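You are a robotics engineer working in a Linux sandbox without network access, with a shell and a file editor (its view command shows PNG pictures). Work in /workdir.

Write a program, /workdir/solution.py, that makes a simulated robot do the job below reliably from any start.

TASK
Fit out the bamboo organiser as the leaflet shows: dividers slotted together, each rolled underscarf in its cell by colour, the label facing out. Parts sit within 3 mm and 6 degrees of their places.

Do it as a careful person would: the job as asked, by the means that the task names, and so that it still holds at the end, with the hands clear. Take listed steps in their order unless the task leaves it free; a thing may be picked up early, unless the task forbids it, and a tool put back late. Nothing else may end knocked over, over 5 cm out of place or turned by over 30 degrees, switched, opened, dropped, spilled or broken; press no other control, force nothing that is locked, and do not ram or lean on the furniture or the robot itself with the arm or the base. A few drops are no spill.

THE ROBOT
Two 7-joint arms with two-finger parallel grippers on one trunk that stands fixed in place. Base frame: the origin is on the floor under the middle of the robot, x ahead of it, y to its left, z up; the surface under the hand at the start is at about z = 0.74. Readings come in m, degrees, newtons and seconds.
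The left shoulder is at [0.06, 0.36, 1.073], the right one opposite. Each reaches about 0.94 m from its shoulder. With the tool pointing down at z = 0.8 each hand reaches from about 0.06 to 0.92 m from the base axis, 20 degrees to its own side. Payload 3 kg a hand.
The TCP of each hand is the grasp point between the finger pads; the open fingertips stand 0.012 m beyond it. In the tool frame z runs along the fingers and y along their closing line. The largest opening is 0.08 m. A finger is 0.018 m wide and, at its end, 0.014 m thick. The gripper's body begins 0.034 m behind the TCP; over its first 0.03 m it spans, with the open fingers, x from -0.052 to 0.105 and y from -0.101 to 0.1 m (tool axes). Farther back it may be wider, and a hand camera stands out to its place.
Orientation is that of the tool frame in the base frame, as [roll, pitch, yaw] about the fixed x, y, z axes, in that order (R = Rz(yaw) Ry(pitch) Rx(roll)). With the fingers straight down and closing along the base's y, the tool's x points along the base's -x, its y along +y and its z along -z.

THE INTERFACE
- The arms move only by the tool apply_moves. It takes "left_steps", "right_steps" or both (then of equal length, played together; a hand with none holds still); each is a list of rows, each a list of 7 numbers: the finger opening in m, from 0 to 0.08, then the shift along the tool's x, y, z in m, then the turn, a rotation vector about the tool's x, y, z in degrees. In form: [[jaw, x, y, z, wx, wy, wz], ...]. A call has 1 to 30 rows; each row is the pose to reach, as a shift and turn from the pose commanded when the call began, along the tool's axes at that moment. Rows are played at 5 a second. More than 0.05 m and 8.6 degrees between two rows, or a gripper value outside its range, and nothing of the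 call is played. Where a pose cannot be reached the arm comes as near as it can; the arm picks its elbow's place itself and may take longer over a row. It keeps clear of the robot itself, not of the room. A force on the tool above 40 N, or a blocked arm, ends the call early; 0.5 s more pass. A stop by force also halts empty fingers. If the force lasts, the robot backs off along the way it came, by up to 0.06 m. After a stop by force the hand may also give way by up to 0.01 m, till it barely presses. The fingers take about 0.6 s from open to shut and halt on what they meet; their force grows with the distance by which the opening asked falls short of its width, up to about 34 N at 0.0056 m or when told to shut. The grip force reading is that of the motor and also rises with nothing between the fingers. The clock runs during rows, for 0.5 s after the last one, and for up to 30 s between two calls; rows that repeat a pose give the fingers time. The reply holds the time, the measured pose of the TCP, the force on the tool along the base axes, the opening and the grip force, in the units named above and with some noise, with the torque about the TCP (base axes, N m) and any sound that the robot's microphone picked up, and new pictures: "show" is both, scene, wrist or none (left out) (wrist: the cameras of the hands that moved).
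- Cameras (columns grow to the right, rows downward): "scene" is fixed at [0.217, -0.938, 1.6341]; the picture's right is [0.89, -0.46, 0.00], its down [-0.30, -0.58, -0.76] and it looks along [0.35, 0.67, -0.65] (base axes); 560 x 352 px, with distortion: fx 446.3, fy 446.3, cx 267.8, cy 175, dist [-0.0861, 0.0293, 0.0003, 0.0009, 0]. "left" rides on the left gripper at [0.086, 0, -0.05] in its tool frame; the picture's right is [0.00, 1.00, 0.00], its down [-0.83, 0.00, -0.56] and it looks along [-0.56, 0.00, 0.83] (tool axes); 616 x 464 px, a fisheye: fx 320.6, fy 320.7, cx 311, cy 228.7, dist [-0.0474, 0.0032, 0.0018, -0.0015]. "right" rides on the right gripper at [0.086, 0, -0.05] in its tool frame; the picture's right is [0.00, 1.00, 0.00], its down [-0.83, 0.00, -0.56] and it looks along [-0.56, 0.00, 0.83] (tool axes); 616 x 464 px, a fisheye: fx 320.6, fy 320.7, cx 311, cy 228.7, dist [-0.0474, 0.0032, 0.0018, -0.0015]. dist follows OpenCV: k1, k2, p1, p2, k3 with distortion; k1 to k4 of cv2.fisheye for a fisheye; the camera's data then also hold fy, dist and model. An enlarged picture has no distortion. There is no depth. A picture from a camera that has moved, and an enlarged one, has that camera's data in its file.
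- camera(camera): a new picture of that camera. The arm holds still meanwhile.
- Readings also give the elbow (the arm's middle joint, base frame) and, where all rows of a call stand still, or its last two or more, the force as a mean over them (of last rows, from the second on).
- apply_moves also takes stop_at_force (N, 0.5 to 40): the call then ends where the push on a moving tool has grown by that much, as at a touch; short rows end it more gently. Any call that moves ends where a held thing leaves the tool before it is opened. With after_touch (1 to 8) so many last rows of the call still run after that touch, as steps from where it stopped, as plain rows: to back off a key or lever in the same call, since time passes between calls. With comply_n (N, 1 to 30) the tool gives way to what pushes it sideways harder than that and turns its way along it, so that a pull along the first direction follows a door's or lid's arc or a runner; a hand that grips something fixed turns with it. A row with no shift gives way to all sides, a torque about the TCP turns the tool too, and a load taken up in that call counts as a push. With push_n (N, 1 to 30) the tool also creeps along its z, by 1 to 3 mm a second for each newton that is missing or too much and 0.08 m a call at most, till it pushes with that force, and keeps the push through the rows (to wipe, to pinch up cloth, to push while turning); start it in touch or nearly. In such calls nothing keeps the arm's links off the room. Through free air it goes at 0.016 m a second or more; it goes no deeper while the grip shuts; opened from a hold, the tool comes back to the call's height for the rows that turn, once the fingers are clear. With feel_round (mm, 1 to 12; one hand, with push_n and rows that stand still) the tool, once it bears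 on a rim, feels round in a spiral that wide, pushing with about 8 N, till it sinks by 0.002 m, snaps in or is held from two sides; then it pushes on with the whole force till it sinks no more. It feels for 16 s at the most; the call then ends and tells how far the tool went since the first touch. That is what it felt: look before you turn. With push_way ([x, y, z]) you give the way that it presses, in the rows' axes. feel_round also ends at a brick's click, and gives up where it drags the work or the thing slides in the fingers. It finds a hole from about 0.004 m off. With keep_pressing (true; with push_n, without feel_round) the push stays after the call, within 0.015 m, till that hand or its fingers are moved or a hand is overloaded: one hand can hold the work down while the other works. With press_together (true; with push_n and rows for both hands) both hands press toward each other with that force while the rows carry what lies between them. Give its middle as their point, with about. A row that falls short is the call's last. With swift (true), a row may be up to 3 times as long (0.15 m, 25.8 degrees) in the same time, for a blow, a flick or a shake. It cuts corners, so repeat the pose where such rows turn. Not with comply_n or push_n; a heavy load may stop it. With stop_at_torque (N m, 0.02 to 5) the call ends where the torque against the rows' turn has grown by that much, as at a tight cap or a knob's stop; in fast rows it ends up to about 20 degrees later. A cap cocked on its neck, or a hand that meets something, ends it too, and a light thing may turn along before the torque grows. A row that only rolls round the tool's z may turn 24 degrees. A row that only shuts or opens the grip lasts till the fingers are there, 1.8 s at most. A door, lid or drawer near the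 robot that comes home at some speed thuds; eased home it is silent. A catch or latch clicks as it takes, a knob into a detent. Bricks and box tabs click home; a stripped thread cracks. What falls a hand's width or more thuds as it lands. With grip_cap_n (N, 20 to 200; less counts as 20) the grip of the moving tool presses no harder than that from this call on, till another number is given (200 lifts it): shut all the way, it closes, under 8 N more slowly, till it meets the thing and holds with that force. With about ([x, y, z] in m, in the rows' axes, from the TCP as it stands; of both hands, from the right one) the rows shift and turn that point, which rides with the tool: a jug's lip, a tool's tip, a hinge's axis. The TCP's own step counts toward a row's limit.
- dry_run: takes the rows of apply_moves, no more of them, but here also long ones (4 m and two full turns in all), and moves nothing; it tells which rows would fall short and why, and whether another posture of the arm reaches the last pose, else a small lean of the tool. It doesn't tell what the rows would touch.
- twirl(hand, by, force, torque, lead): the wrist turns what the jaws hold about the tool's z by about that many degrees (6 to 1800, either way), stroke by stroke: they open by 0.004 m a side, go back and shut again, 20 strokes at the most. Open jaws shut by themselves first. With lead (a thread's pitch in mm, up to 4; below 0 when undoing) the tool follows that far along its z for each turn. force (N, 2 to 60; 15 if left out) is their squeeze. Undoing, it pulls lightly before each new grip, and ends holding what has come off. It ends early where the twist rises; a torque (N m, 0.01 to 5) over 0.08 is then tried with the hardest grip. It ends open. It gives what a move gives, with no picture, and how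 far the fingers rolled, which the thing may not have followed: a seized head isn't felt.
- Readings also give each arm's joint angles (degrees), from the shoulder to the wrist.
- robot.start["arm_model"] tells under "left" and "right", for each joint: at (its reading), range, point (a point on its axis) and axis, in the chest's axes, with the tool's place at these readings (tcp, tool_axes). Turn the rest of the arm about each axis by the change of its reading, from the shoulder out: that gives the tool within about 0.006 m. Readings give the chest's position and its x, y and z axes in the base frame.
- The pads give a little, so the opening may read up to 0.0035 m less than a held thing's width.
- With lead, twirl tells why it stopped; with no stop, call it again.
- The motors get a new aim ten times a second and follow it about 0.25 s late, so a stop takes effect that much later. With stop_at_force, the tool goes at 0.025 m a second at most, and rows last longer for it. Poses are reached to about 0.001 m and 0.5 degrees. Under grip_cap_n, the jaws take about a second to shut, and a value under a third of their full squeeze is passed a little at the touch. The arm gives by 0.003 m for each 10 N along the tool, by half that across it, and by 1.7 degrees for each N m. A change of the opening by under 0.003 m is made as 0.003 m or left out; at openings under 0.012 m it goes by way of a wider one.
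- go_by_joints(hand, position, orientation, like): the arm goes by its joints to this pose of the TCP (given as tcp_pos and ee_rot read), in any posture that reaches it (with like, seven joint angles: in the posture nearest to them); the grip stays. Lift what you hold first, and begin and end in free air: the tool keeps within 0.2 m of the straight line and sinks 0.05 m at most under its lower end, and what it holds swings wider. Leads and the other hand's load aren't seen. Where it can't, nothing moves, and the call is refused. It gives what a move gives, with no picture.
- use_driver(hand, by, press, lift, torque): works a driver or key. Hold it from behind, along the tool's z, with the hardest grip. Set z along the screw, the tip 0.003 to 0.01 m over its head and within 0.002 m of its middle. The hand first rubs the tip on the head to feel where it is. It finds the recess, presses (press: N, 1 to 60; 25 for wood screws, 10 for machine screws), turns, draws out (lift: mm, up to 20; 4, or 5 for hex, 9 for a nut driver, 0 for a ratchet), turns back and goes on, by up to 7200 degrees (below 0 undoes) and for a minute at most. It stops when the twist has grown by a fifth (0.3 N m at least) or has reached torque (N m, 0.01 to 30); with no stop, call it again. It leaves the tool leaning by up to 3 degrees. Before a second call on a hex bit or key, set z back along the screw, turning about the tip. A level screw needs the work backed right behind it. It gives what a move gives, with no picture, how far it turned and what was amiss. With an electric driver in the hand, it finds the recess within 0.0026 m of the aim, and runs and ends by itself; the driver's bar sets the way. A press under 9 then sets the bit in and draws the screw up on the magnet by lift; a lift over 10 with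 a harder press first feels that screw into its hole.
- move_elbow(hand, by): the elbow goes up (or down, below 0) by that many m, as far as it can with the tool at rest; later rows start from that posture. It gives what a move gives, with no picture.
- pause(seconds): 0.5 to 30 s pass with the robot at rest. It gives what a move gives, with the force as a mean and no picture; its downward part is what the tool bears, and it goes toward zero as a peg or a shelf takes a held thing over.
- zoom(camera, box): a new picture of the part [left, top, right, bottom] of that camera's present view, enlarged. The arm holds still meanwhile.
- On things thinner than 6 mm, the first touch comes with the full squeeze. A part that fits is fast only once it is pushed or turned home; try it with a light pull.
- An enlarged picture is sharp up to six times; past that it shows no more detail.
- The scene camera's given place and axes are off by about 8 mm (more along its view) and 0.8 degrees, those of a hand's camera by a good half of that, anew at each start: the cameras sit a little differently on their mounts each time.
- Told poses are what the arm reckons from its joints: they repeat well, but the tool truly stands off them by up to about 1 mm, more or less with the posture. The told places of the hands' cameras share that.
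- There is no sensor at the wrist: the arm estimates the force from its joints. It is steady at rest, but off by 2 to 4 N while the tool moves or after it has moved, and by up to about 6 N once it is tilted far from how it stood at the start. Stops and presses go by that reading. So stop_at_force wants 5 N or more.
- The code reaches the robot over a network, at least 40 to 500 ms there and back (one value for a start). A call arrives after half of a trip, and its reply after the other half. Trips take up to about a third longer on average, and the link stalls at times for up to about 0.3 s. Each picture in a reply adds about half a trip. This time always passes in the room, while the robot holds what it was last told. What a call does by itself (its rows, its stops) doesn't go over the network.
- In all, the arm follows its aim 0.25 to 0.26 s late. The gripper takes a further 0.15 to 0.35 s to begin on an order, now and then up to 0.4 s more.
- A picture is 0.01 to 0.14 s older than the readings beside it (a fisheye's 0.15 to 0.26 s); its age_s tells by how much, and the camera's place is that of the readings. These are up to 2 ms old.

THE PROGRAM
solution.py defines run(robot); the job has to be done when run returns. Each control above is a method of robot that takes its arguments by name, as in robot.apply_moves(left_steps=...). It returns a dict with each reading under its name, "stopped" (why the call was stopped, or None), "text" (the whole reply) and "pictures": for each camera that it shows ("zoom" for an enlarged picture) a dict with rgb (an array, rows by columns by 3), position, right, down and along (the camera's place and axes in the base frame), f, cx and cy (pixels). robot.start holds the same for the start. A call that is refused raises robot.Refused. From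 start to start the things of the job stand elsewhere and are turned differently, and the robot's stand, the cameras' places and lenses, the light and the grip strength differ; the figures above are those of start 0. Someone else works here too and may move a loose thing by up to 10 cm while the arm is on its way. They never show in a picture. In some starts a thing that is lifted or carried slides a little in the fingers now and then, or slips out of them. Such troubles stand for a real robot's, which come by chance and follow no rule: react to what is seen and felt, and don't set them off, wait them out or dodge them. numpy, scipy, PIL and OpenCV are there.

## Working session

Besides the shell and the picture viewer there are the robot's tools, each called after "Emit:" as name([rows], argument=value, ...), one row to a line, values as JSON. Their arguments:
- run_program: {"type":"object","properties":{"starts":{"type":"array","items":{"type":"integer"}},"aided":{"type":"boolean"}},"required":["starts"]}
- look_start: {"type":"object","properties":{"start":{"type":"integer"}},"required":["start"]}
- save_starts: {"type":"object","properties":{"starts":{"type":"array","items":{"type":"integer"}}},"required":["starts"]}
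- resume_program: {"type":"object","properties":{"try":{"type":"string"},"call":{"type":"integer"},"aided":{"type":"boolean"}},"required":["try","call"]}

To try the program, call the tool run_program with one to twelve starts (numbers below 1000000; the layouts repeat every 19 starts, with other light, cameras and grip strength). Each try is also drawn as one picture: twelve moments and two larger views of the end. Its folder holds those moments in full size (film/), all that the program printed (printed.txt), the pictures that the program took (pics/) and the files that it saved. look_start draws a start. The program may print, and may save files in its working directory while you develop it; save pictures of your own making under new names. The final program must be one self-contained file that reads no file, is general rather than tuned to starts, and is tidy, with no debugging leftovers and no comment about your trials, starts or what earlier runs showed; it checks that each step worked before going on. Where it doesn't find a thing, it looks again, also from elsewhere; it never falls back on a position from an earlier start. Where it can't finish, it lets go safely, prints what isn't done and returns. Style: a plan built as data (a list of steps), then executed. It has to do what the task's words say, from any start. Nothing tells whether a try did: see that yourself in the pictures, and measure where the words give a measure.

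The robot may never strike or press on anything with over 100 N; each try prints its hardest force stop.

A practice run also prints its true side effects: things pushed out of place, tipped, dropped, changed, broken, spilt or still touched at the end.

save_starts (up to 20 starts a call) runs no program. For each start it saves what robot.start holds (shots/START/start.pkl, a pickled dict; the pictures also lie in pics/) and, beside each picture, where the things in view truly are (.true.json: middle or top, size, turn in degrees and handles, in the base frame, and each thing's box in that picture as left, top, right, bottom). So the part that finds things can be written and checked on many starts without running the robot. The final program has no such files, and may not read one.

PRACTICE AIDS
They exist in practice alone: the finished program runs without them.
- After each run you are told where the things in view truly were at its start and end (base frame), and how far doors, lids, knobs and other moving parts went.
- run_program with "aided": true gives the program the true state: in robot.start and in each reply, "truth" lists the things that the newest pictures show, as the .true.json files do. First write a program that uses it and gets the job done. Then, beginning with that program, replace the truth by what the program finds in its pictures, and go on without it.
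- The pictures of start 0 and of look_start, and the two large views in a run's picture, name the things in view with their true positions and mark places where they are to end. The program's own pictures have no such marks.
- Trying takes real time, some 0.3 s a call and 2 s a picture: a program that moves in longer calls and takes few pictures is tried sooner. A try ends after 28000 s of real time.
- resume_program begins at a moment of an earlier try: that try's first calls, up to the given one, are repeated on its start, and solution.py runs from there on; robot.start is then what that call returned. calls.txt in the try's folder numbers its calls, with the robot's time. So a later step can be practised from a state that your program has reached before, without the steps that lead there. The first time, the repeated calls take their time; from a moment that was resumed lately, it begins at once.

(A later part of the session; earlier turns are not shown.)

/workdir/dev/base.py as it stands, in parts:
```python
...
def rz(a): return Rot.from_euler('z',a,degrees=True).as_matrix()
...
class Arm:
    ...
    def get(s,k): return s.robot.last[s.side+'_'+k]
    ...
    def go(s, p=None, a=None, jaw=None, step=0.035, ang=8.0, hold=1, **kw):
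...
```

Emit:
run_program(starts=[1,3,9,11], aided=true)

```text
start 1: the program ran to its end; ended at 243 s after 116 calls; force stops 0; side effects: none; picture: runs/006_start1/film.png
truly, at the start (base frame, m): bamboo organiser middle [0.572, 0.045, 0.765], turned -8.0 degrees; long divider middle [0.586, 0.351, 0.765], turned 28.0 degrees; short divider middle [0.621, 0.284, 0.765], turned 28.0 degrees; long divider middle [0.604, 0.318, 0.765], turned 28.0 degrees; short divider middle [0.639, 0.25, 0.765], turned 28.0 degrees; label card middle [0.657, 0.217, 0.768], turned 28.0 degrees; rolled underscarf middle [0.659, -0.215, 0.774], turned 97.0 degrees; rolled underscarf middle [0.757, -0.242, 0.774], turned 52.0 degrees; rolled underscarf middle [0.466, -0.113, 0.774], turned -78.0 degrees; rolled underscarf middle [0.737, 0.069, 0.774], turned 160.0 degrees; rolled underscarf middle [0.559, -0.34, 0.774], turned 2.0 degrees; rolled underscarf middle [0.751, -0.126, 0.774], turned 52.0 degrees; rolled underscarf middle [0.501, -0.192, 0.774], turned 7.0 degrees; rolled underscarf middle [0.708, -0.326, 0.774], turned 59.0 degrees; rolled underscarf middle [0.883, -0.183, 0.774], turned 112.0 degrees; short arm middle [0.574, -0.415, 0.754], turned 0.0 degrees
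truly, at the end (base frame, m): bamboo organiser middle [0.572, 0.045, 0.765], turned -8.0 degrees; long divider middle [0.576, 0.075, 0.768], turned -8.0 degrees; short divider middle [0.604, 0.043, 0.768], turned -98.0 degrees; long divider middle [0.568, 0.02, 0.768], turned -8.0 degrees; short divider middle [0.541, 0.052, 0.768], turned -98.0 degrees; label card middle [0.657, 0.217, 0.768], turned 28.0 degrees; rolled underscarf middle [0.501, 0.002, 0.782], turned 153.0 degrees; rolled underscarf middle [0.565, -0.007, 0.782], turned 67.0 degrees; rolled underscarf middle [0.627, -0.016, 0.782], turned -89.0 degrees; rolled underscarf middle [0.509, 0.057, 0.782], turned -139.0 degrees; rolled underscarf middle [0.573, 0.048, 0.782], turned -2.0 degrees; rolled underscarf middle [0.635, 0.038, 0.782], turned 34.0 degrees; rolled underscarf middle [0.516, 0.111, 0.782], turned 108.0 degrees; rolled underscarf middle [0.58, 0.102, 0.782], turned 40.0 degrees; rolled underscarf middle [0.883, -0.183, 0.774], turned 112.0 degrees; divider rack middle [0.621, 0.284, 0.748], turned -62.0 degrees
rolls 9
long divider grip:[-0.  0. 14.] t0 w0.0036 lift:[-0.  0. 13.] t0 w0.0036 carry:[-0.  0. 13.] t0 w0.0036 hover:[-1. -0. 14.] t0 w0.0036 down:[-1. -0. 13.] t0 w0.0036 err [ 1. -1.  0.] 0
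long divider grip:[ 1.  1. 13.] t0 w0.0036 lift:[ 1. -0. 13.] t0 w0.0036 carry:[ 1.  0. 13.] t0 w0.0036 hover:[ 1.  0. 13.] t0 w0.0036 down:[ 0.  0. 13.] t0 w0.0036 err [-1. -0.  0.] 0
short divider grip:[ 0.  1. 13.] t0 w0.0036 lift:[-0. -0. 13.] t0 w0.0036 carry:[-0.  0. 13.] t0 w0.0036 hover:[ 0. -0. 12.] t0 w0.0036 down:[-0. -0. 13.] t0 w0.0036 err [-0. -0.  0.] 0
short divider grip:[ 0.  0. 13.] t0 w0.0036 lift:[-0. -0. 13.] t0 w0.0036 carry:[ 1.  0. 13.] t0 w0.0036 hover:[ 0. -0. 13.] t0 w0.0036 down:[ 0.  0. 13.] t0 w0.0036 err [0. 0. 0.] 0
green r grip:[ 0. -1. 28.] t0 w0.0451 lift:[ 1. -0. 28.] t0 w0.0449 carry:[-0.  0. 28.] t0 w0.0449 hover:[ 0.  0. 28.] t0 w0.0449 down:[ 0. -0. 28.] t0 w0.0449 err [-1.  0.  0.] 0
blue r grip:[ 0.  0. 28.] t0 w0.0442 lift:[-0.  0. 29.] t1 w0.0442 carry:[ 0.  0. 28.] t1 w0.0442 hover:[ 0.  1. 28.] t1 w0.0442 down:[ 0.  0. 28.] t0 w0.0442 err [-0.  0.  0.] 0
black skip
pink l grip:[ 0.  0. 28.] t0 w0.0445 lift:[-1.  0. 33.] t0 w0.044 carry:[-1.  0. 33.] t0 w0.044 hover:[-1.  1. 33.] t1 w0.044 down:[-1.  1. 33.] t0 w0.044 err [0. 1. 0.] 0
red r grip:[-1. -0. 28.] t0 w0.0449 lift:[-1.  0. 29.] t1 w0.0449 carry:[-0.  0. 28.] t0 w0.0449 hover:[-0.  0. 29.] t0 w0.0449 down:[-1.  0. 28.] t0 w0.0449 err [1. 1. 0.] 0
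purple r grip:[ 0.  0. 29.] t0 w0.0449 lift:[ 0. -0. 28.] t0 w0.0449 carry:[ 1. -0. 28.] t0 w0.0449 hover:[ 1.  0. 29.] t0 w0.0449 down:[ 1.  0. 29.] t0 w0.0449 err [-1. -1.  0.] 0
white r grip:[-0.  0. 28.] t0 w0.0449 lift:[-0.  0. 31.] t0 w0.0449 carry:[-1.  0. 30.] t0 w0.0449 hover:[-0. -1. 30.] t0 w0.0449 down:[-0. -0. 30.] t0 w0.0449 err [-0.  0.  0.] 0
tan r grip:[ 0.  1. 28.] t0 w0.0444 lift:[-0.  0. 28.] t0 w0.0444 carry:[-1. -0. 28.] t1 w0.0442 hover:[-0. -0. 29.] t0 w0.0442 down:[-0.  0. 28.] t0 w0.0442 err [ 0. -0.  0.] 0
brown r grip:[ 1.  0. 27.] t0 w0.0449 lift:[ 0.  0. 27.] t1 w0.0449 carry:[ 0. -0. 27.] t0 w0.0449 hover:[ 1.  1. 27.] t0 w0.0449 down:[ 1.  0. 27.] t0 w0.0444 err [-1. -0.  0.] 0

start 3: the program ran to its end; ended at 238 s after 112 calls; force stops 0; side effects: none; picture: runs/006_start3/film.png
truly, at the start (base frame, m): bamboo organiser middle [0.665, 0.054, 0.765], turned -14.0 degrees; long divider middle [0.681, 0.4, 0.765], turned 20.0 degrees; short divider middle [0.708, 0.329, 0.765], turned 20.0 degrees; long divider middle [0.694, 0.365, 0.765], turned 20.0 degrees; short divider middle [0.721, 0.293, 0.765], turned 20.0 degrees; label card middle [0.734, 0.258, 0.768], turned 20.0 degrees; rolled underscarf middle [0.684, -0.252, 0.774], turned 77.0 degrees; rolled underscarf middle [0.764, -0.357, 0.774], turned 82.0 degrees; rolled underscarf middle [0.565, -0.164, 0.774], turned 165.0 degrees; rolled underscarf middle [0.8, -0.136, 0.774], turned -132.0 degrees; rolled underscarf middle [0.569, -0.347, 0.774], turned 73.0 degrees; rolled underscarf middle [0.656, -0.127, 0.774], turned 2.0 degrees; rolled underscarf middle [0.569, -0.241, 0.774], turned -19.0 degrees; rolled underscarf middle [0.659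, -0.348, 0.774], turned 1.0 degrees; rolled underscarf middle [0.796, -0.231, 0.774], turned 110.0 degrees; short arm middle [0.624, -0.415, 0.754], turned 0.0 degrees
truly, at the end (base frame, m): bamboo organiser middle [0.665, 0.054, 0.765], turned -14.0 degrees; long divider middle [0.672, 0.084, 0.768], turned -14.0 degrees; short divider middle [0.697, 0.049, 0.768], turned -104.0 degrees; long divider middle [0.659, 0.03, 0.768], turned -14.0 degrees; short divider middle [0.634, 0.065, 0.768], turned -104.0 degrees; label card middle [0.734, 0.258, 0.768], turned 20.0 degrees; rolled underscarf middle [0.591, 0.019, 0.782], turned 127.0 degrees; rolled underscarf middle [0.652, 0.003, 0.782], turned 58.0 degrees; rolled underscarf middle [0.715, -0.012, 0.782], turned 139.0 degrees; rolled underscarf middle [0.604, 0.072, 0.782], turned -157.0 degrees; rolled underscarf middle [0.666, 0.058, 0.782], turned 63.0 degrees; rolled underscarf middle [0.727, 0.041, 0.782], turned -8.0 degrees; rolled underscarf middle [0.618, 0.126, 0.782], turned 76.0 degrees; rolled underscarf middle [0.678, 0.11, 0.782], turned 6.0 degrees; rolled underscarf middle [0.796, -0.231, 0.774], turned 110.0 degrees; organiser leaflet middle [0.973, -0.025, 0.873], turned -84.0 degrees
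rolls 9
long divider grip:[ 1.  0. 13.] t0 w0.0036 lift:[ 1. -0. 13.] t0 w0.0036 carry:[ 0.  1. 13.] t0 w0.0036 hover:[ 1.  1. 13.] t0 w0.0036 down:[ 0. -0. 13.] t0 w0.0036 err [-0. -0.  0.] 0
long divider grip:[ 1.  0. 12.] t0 w0.0036 lift:[ 0.  0. 13.] t0 w0.0036 carry:[-0.  0. 13.] t0 w0.0036 hover:[-0.  0. 13.] t0 w0.0036 down:[ 1.  0. 13.] t0 w0.0036 err [0. 0. 0.] 0
short divider grip:[-0.  0. 13.] t0 w0.0036 lift:[ 0. -0. 12.] t0 w0.0036 carry:[ 1.  0. 13.] t0 w0.0036 hover:[ 1. -0. 13.] t0 w0.0036 down:[ 0.  0. 13.] t0 w0.0036 err [0. 0. 0.] 0
short divider grip:[-0.  0. 14.] t0 w0.0036 lift:[-0. -0. 14.] t0 w0.0036 carry:[ 0. -0. 14.] t0 w0.0036 hover:[ 1.  0. 13.] t0 w0.0036 down:[ 0. -0. 14.] t0 w0.0036 err [-1.  1.  0.] 0
green r grip:[-1. -0. 29.] t0 w0.0449 lift:[-1. -0. 28.] t1 w0.0449 carry:[-1. -0. 29.] t1 w0.0449 hover:[-1.  0. 29.] t1 w0.0449 down:[-2. -0. 29.] t1 w0.0449 err [1. 1. 0.] 0
blue r grip:[ 0.  1. 27.] t0 w0.0444 lift:[ 1.  0. 27.] t0 w0.0444 carry:[ 1.  0. 27.] t0 w0.0444 hover:[ 1.  1. 27.] t0 w0.0444 down:[ 1.  0. 27.] t0 w0.0444 err [-1.  0.  0.] 0
black skip
pink r grip:[-0. -0. 28.] t0 w0.0451 lift:[-0. -0. 27.] t0 w0.0451 carry:[-0.  0. 27.] t0 w0.0451 hover:[ 0.  0. 28.] t0 w0.0451 down:[-0. -0. 28.] t0 w0.0451 err [0. 0. 0.] 0
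red r grip:[-0. -0. 28.] t0 w0.0444 lift:[ 0.  0. 27.] t0 w0.0444 carry:[ 0. -0. 28.] t0 w0.0444 hover:[-0. -0. 27.] t0 w0.0444 down:[ 0. -0. 28.] t0 w0.0444 err [0. 2. 0.] 0
purple r grip:[-0.  0. 29.] t0 w0.0449 lift:[-0. -0. 28.] t0 w0.0449 carry:[ 0. -0. 28.] t0 w0.0449 hover:[ 0. -1. 29.] t0 w0.0449 down:[ 1.  0. 29.] t0 w0.0449 err [-1.  0.  0.] 0
white r grip:[-0.  0. 28.] t0 w0.0449 lift:[-1. -0. 28.] t0 w0.0449 carry:[-1.  0. 28.] t1 w0.0449 hover:[-0.  0. 27.] t1 w0.0449 down:[-1. -0. 27.] t0 w0.0449 err [1. 0. 0.] 0
tan r grip:[-0. -0. 28.] t0 w0.0444 lift:[ 0. -0. 29.] t1 w0.0444 carry:[-0.  0. 28.] t0 w0.0444 hover:[ 0.  0. 28.] t1 w0.0444 down:[ 0.  0. 28.] t0 w0.0444 err [-0. -0.  0.] 0
brown r grip:[-0. -0. 28.] t0 w0.0442 lift:[-0. -1. 28.] t1 w0.0442 carry:[ 0. -0. 28.] t1 w0.0442 hover:[-1. -1. 28.] t0 w0.0442 down:[-0. -0. 28.] t0 w0.0442 err [1. 0. 0.] 0

start 9: the program ran to its end; ended at 223 s after 112 calls; force stops 0; side effects: none; picture: runs/006_start9/film.png
truly, at the start (base frame, m): bamboo organiser middle [0.632, 0.032, 0.765], turned -101.0 degrees; long divider middle [0.646, 0.328, 0.765], turned -26.0 degrees; short divider middle [0.613, 0.26, 0.765], turned -26.0 degrees; long divider middle [0.63, 0.294, 0.765], turned -26.0 degrees; short divider middle [0.597, 0.226, 0.765], turned -26.0 degrees; label card middle [0.58, 0.191, 0.768], turned -26.0 degrees; rolled underscarf middle [0.716, -0.231, 0.774], turned -10.0 degrees; rolled underscarf middle [0.905, -0.236, 0.774], turned 125.0 degrees; rolled underscarf middle [0.579, -0.141, 0.774], turned -167.0 degrees; rolled underscarf middle [0.751, -0.147, 0.774], turned -56.0 degrees; rolled underscarf middle [0.553, -0.349, 0.774], turned -26.0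 degrees; rolled underscarf middle [0.654, -0.152, 0.774], turned -26.0 degrees; rolled underscarf middle [0.464, -0.109, 0.774], turned -147.0 degrees; rolled underscarf middle [0.591, -0.237, 0.774], turned -95.0 degrees; rolled underscarf middle [0.816, -0.233, 0.774], turned 47.0 degrees; divider rack middle [0.613, 0.26, 0.748], turned -116.0 degrees
truly, at the end (base frame, m): bamboo organiser middle [0.633, 0.032, 0.765], turned -101.0 degrees; long divider middle [0.663, 0.026, 0.768], turned -102.0 degrees; short divider middle [0.631, 0.0, 0.794], turned -11.0 degrees; long divider middle [0.609, 0.037, 0.768], turned -101.0 degrees; short divider middle [0.642, 0.063, 0.768], turned -11.0 degrees; label card middle [0.58, 0.192, 0.768], turned -26.0 degrees; rolled underscarf middle [0.595, 0.104, 0.782], turned 50.0 degrees; rolled underscarf middle [0.905, -0.236, 0.774], turned 125.0 degrees; rolled underscarf middle [0.569, -0.02, 0.782], turned 163.0 degrees; rolled underscarf middle [0.647, 0.095, 0.782], turned -71.0 degrees; rolled underscarf middle [0.636, 0.03, 0.782], turned -55.0 degrees; rolled underscarf middle [0.623, -0.032, 0.782], turned 33.0 degrees; rolled underscarf middle [0.701, 0.083, 0.782], turned -101.0 degrees; rolled underscarf middle [0.691, 0.021, 0.782], turned -124.0 degrees; rolled underscarf middle [0.676, -0.042, 0.782], turned 92.0 degrees; divider rack middle [0.614, 0.261, 0.748], turned -116.0 degrees
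rolls 9
long divider grip:[-0.  1. 14.] t0 w0.0035 lift:[ 0.  1. 14.] t0 w0.0035 carry:[ 0.  0. 14.] t0 w0.0035 hover:[ 0.  0. 14.] t0 w0.0035 down:[ 0.  0. 13.] t0 w0.0035 err [ 1. -0.  0.] 0
long divider grip:[ 0.  0. 14.] t0 w0.0035 lift:[ 0.  1. 13.] t0 w0.0035 carry:[ 1.  1. 14.] t0 w0.0035 hover:[ 1.  0. 14.] t0 w0.0035 down:[ 1.  0. 14.] t0 w0.0035 err [1. 0. 0.] 0
short divider grip:[-0.  1. 13.] t0 w0.0035 lift:[-0.  1. 13.] t0 w0.0035 carry:[-0.  1. 13.] t1 w0.0035 hover:[-1.  1. 13.] t0 w0.0035 down:[-1.  0. 12.] t7 w0.0035 err [-0. -0. 26.] 12
short divider grip:[-0.  0. 13.] t0 w0.0035 lift:[-0.  1. 13.] t0 w0.0035 carry:[-0.  1. 12.] t0 w0.0035 hover:[-0.  0. 12.] t0 w0.0035 down:[-2.  1. 12.] t6 w0.0035 err [-1.  0. 28.] 7
green r grip:[ 1. -0. 28.] t0 w0.0443 lift:[ 1.  0. 28.] t0 w0.0443 carry:[ 1. -0. 28.] t1 w0.0443 hover:[ 2. -1. 28.] t0 w0.0443 down:[ 1.  0. 28.] t0 w0.0443 err [-1. -1.  0.] 0
blue r grip:[-0.  0. 27.] t0 w0.0443 lift:[-0.  0. 28.] t0 w0.0443 carry:[-1. -0. 27.] t1 w0.0443 hover:[-0. -0. 27.] t0 w0.0443 down:[-1. -0. 27.] t0 w0.0443 err [ 2. -0.  0.] 0
black r grip:[ 0. -0. 28.] t0 w0.0451 lift:[-0.  0. 28.] t0 w0.0451 carry:[-0.  0. 29.] t0 w0.0451 hover:[ 0.  0. 28.] t1 w0.0451 down:[ 0. -1. 29.] t1 w0.0451 err [-1. -0.  0.] 0
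pink r grip:[ 0.  0. 28.] t0 w0.0443 lift:[ 0.  0. 28.] t0 w0.0443 carry:[ 0. -0. 29.] t0 w0.0443 hover:[ 0. -1. 28.] t0 w0.0443 down:[-1. -0. 28.] t0 w0.0443 err [-1.  1.  0.] 0
red r grip:[ 0.  0. 28.] t0 w0.0448 lift:[ 0. -1. 28.] t0 w0.0448 carry:[-0. -1. 28.] t0 w0.0448 hover:[ 0.  0. 28.] t0 w0.0448 down:[-0. -0. 27.] t0 w0.0448 err [ 1. -2.  0.] 0
purple r grip:[-0. -0. 29.] t0 w0.0446 lift:[-1. -1. 28.] t0 w0.0446 carry:[-0. -0. 29.] t0 w0.0446 hover:[-1. -0. 28.] t0 w0.0446 down:[ 0. -0. 29.] t0 w0.0446 err [-0. -1.  0.] 0
white r grip:[ 0.  0. 28.] t0 w0.0446 lift:[-1. -0. 28.] t0 w0.0446 carry:[ 0. -0. 27.] t0 w0.0446 hover:[-0. -0. 28.] t0 w0.0446 down:[ 0. -0. 28.] t0 w0.0446 err [ 1. -1.  0.] 0
tan skip
brown r grip:[ 0. -0. 28.] t0 w0.0446 lift:[ 0. -0. 28.] t0 w0.0446 carry:[ 1. -0. 28.] t1 w0.0446 hover:[-0. -1. 28.] t0 w0.0446 down:[ 1. -0. 28.] t0 w0.0446 err [-0.  1.  0.] 0

start 11: the program ran to its end; ended at 266 s after 112 calls; force stops 0; side effects: none; picture: runs/006_start11/film.png
truly, at the start (base frame, m): bamboo organiser middle [0.554, 0.056, 0.765], turned 108.0 degrees; long divider middle [0.578, 0.401, 0.765], turned 19.0 degrees; short divider middle [0.602, 0.329, 0.765], turned 19.0 degrees; long divider middle [0.59, 0.365, 0.765], turned 19.0 degrees; short divider middle [0.615, 0.293, 0.765], turned 19.0 degrees; label card middle [0.627, 0.257, 0.768], turned 19.0 degrees; rolled underscarf middle [0.618, -0.218, 0.774], turned 88.0 degrees; rolled underscarf middle [0.855, -0.203, 0.774], turned -110.0 degrees; rolled underscarf middle [0.506, -0.122, 0.774], turned -169.0 degrees; rolled underscarf middle [0.706, -0.134, 0.774], turned -33.0 degrees; rolled underscarf middle [0.498, -0.315, 0.774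], turned 49.0 degrees; rolled underscarf middle [0.608, -0.13, 0.774], turned -8.0 degrees; rolled underscarf middle [0.46, -0.212, 0.774], turned 18.0 degrees; rolled underscarf middle [0.69, -0.359, 0.774], turned -116.0 degrees; rolled underscarf middle [0.708, -0.26, 0.774], turned 13.0 degrees; divider rack middle [0.602, 0.329, 0.748], turned -71.0 degrees
truly, at the end (base frame, m): bamboo organiser middle [0.554, 0.056, 0.765], turned 108.0 degrees; long divider middle [0.526, 0.047, 0.768], turned -72.0 degrees; short divider middle [0.542, 0.085, 0.768], turned 18.0 degrees; long divider middle [0.578, 0.063, 0.768], turned -72.0 degrees; short divider middle [0.561, 0.025, 0.768], turned 18.0 degrees; label card middle [0.627, 0.257, 0.768], turned 19.0 degrees; rolled underscarf middle [0.624, 0.011, 0.782], turned 110.0 degrees; rolled underscarf middle [0.855, -0.203, 0.774], turned -110.0 degrees; rolled underscarf middle [0.586, 0.133, 0.782], turned 108.0 degrees; rolled underscarf middle [0.572, -0.005, 0.782], turned -56.0 degrees; rolled underscarf middle [0.552, 0.055, 0.782], turned -19.0 degrees; rolled underscarf middle [0.531, 0.116, 0.782], turned 13.0 degrees; rolled underscarf middle [0.52, -0.023, 0.782], turned -65.0 degrees; rolled underscarf middle [0.501, 0.038, 0.782], turned 160.0 degrees; rolled underscarf middle [0.48, 0.098, 0.782], turned 35.0 degrees; divider rack middle [0.603, 0.328, 0.748], turned -71.0 degrees
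rolls 9
long divider grip:[ 0. -0. 13.] t0 w0.0034 lift:[ 0. -0. 14.] t1 w0.0034 carry:[-0. -0. 13.] t0 w0.0034 hover:[-0. -0. 13.] t1 w0.0034 down:[-0. -0. 14.] t0 w0.0034 err [ 1. -1.  0.] 0
long divider grip:[ 1. -0. 13.] t0 w0.0034 lift:[ 0. -0. 13.] t1 w0.0034 carry:[ 0. -0. 13.] t0 w0.0034 hover:[ 1. -0. 14.] t0 w0.0034 down:[ 0.  0. 13.] t0 w0.0034 err [0. 0. 0.] 0
short divider grip:[ 0. -0. 13.] t0 w0.0034 lift:[ 0. -1. 12.] t0 w0.0034 carry:[ 1. -1. 13.] t0 w0.0034 hover:[ 0. -1. 12.] t0 w0.0034 down:[ 0. -1. 13.] t0 w0.0034 err [ 0. -1.  0.] 0
short divider grip:[-0. -1. 13.] t0 w0.0034 lift:[ 0.  0. 14.] t1 w0.0034 carry:[ 0.  0. 14.] t0 w0.0034 hover:[-0. -1. 13.] t0 w0.0034 down:[ 0. -1. 13.] t0 w0.0034 err [-1. -1.  0.] 0
green r grip:[-0. -0. 28.] t0 w0.0449 lift:[-0. -0. 28.] t0 w0.0449 carry:[-1.  0. 28.] t0 w0.0449 hover:[-0. -0. 28.] t0 w0.0449 down:[-1.  0. 28.] t0 w0.0449 err [ 1. -0.  0.] 0
blue r grip:[-0. -0. 28.] t0 w0.0444 lift:[-0. -0. 28.] t0 w0.0444 carry:[-1. -1. 28.] t0 w0.0444 hover:[-1. -0. 27.] t0 w0.0444 down:[-1.  0. 28.] t0 w0.0444 err [ 2. -0.  0.] 0
black r grip:[ 0. -1. 28.] t0 w0.0447 lift:[-0. -0. 28.] t0 w0.0447 carry:[-1. -1. 28.] t0 w0.0447 hover:[-0. -0. 28.] t0 w0.0447 down:[-1. -0. 28.] t0 w0.0447 err [ 0. -1.  0.] 0
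pink r grip:[ 0.  0. 29.] t0 w0.0447 lift:[ 1. -0. 29.] t1 w0.0445 carry:[ 0. -1. 29.] t0 w0.0445 hover:[ 0. -0. 28.] t0 w0.0445 down:[ 1. -1. 29.] t1 w0.0445 err [1. 1. 0.] 0
red r grip:[-0.  0. 28.] t0 w0.0444 lift:[-0. -0. 28.] t0 w0.0444 carry:[-1.  0. 29.] t0 w0.0444 hover:[-1. -1. 28.] t0 w0.0444 down:[-2. -1. 28.] t0 w0.0444 err [ 0. -1.  0.] 0
purple r grip:[ 0. -0. 28.] t0 w0.0449 lift:[ 1. -0. 29.] t0 w0.0449 carry:[ 1. -1. 28.] t0 w0.0449 hover:[ 1. -1. 28.] t0 w0.0449 down:[ 1.  0. 28.] t0 w0.0449 err [-1. -0.  0.] 0
white r grip:[-1. -1. 29.] t0 w0.0445 lift:[-0. -0. 29.] t0 w0.0445 carry:[-0. -1. 29.] t0 w0.0445 hover:[-0. -1. 29.] t0 w0.0445 down:[-0. -1. 29.] t0 w0.0445 err [ 0. -0.  0.] 0
tan skip
brown r grip:[-1. -1. 28.] t0 w0.0442 lift:[-1.  0. 28.] t0 w0.0442 carry:[-1. -1. 29.] t1 w0.0442 hover:[-1.  0. 29.] t0 w0.0442 down:[-2.  0. 28.] t0 w0.0442 err [ 2. -0.  0.] 0
```

```bash
cd /workdir; cat > dev/exp6.py <<'E'
def main(robot):
    import builtins
    L, R = Arm(robot, 'left'), Arm(robot, 'right')
    out=[]
    globals()['print']=lambda *a: out.append(' '.join(map(str,a)))
    say=builtins.print
    def T(name): return [t for t in robot.last['truth'] if t['name']==name]
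    def near(name,p):
        return min(T(name),key=lambda t:np.linalg.norm(np.array(t['centre'])-p))
    def box():
        t=T('bamboo organiser')[0]; Rb=rz(t['yaw']); c=np.array(t['centre'])+Rb@[0,0.0025,-0.025]
        return t['yaw'],lambda *p:c+Rb@np.array(p)/1000
    wrap=lambda a,lo,per=180: lo+(a-lo)%per
    st={}
    def inhand(A,name,tag):
        t=near(name,A.p); d=A.R.T@(np.array(t['centre'])-A.p)*1000
        if tag!='grip' and (np.linalg.norm(d-st['d'])>2.2 or abs(t['tilt']-st['t'])>1):
            say(len(robot.log)-1,name[:6],tag,(d-st['d']).round(0),'tilt',t['tilt'],'w',A.get('width'),robot.last['stopped'] or '')
        st['d']=d; st['t']=t['tilt']
    R.go([0.4,-0.35,1.05],[0,0],show='wrist')
    L.go([0.5,0.22,1.05],[0,-10],show='wrist')
    b0=T('bamboo organiser')[0]
    rolls=[np.array(t['centre']) for t in T('rolled underscarf')]
    parts=sorted([t for t in T('long divider')],key=lambda t:-t['centre'][1])+sorted([t for t in T('short divider')],key=lambda t:-t['centre'][1])
    for t,(tx,ty,ta) in zip(parts,((0,27.5,0),(0,-27.5,0),(32,0,90),(-32,0,90))):
        name=t['name']
        for k in range(3):
            c=np.array(t['centre']); y=wrap(t['yaw'],-90)
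            L.go(c+[0,0,0.075],[y,0],jaw=0.02,step=0.048,hold=0)
            t2=near(name,c)
            if np.linalg.norm(np.array(t2['centre'])-c)<0.003: break
            say('MOVED',t,t2); t=t2
        L.go(c+[0,0,0.013],[y,0],step=0.03,hold=0)
        L.go(jaw=0,hold=0); inhand(L,name,'grip')
        L.go(c+[0,0,0.08],[y,0],step=0.03,hold=0); inhand(L,name,'lift')
        by,B=box(); y=wrap(by+ta,-110)
        L.go(B(tx,ty,105),[y,0],hold=0); inhand(L,name,'carry')
        L.go(B(tx,ty,90),[y,0],step=0.02,hold=0); inhand(L,name,'hover')
        L.go(B(tx,ty,37),[y,0],step=0.005,stop_at_force=8,hold=0)
        L.go(jaw=0.016,hold=0); L.go(B(tx,ty,120),[y,0],step=0.045,hold=0)
    park={L:[0.38,0.33,1.05],R:[0.38,-0.36,1.05]}; sh={L:np.array([0.06,0.36]),R:np.array([0.06,-0.36])}
    cur=L; n=4
    for i in (6,7,8,3,4,5,0,1,2):
        if i>=len(rolls): continue
        name='rolled underscarf'; cx,cy=(i%3-1)*64,(i//3-1)*55; by,B=box()
        c=np.array(near(name,rolls[i])['centre'])
        if np.linalg.norm(c-rolls[i])>0.003: say('EARLIER MOVED',i,rolls[i],c)
        ok=[A for A in (R,L) if max(np.linalg.norm(c[:2]-sh[A]),np.linalg.norm(B(cx,cy,0)[:2]-sh[A]))<0.79]
        if not ok or B(cx,cy,0)[0]>0.77: continue
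        A=ok[0]; n+=1
        if A is not cur: cur.go(cur.p+[0,0,0.05],hold=0); cur.go(park[cur],[0,0],step=0.048,hold=0); cur=A
        for k in range(3):
            oth=[np.array(t['centre']) for t in T(name) if np.linalg.norm(np.array(t['centre'])-c)>0.01]
            y=max(range(-60,61,15),key=lambda y:min(np.linalg.norm(o-c-s*rz(y)@[0,0.045,0]) for o in oth for s in(-1,1)))
            A.go(c+[0,0,0.10],[y,0],jaw=0.06,step=0.048,hold=0)
            c2=np.array(near(name,c)['centre'])
            if np.linalg.norm(c2-c)<0.002: break
            say('MOVED',i,c,c2); c=c2
        A.go(c+[0,0,0.028],[y,0],step=0.03,hold=0)
        A.go(jaw=0,hold=0); inhand(A,name,'grip')
        A.go(c+[0,0,0.125],[y,0],step=0.04,hold=0); inhand(A,name,'lift')
        by,B=box(); y=min((wrap(by+s,-90) for s in(49,-49)),key=abs)
        A.go(B(cx,cy,160),[y,0],hold=0); inhand(A,name,'carry')
        A.go(B(cx,cy,125),[y,0],step=0.03,hold=0); inhand(A,name,'hover')
        A.go(B(cx,cy,71),[y,0],step=0.02,hold=0)
        A.go(jaw=0.053,hold=0); A.go(B(cx,cy,150),[y,0],step=0.045,hold=0)
    b1=T('bamboo organiser')[0]
    say('lifts',n,'box moved' if np.linalg.norm(np.array(b0['centre'])-b1['centre'])>0.004 else '')
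    open('moves.txt','w').write('\n'.join(out))
E
cat dev/base.py dev/exp6.py > solution.py
```

```text
(no output)
```

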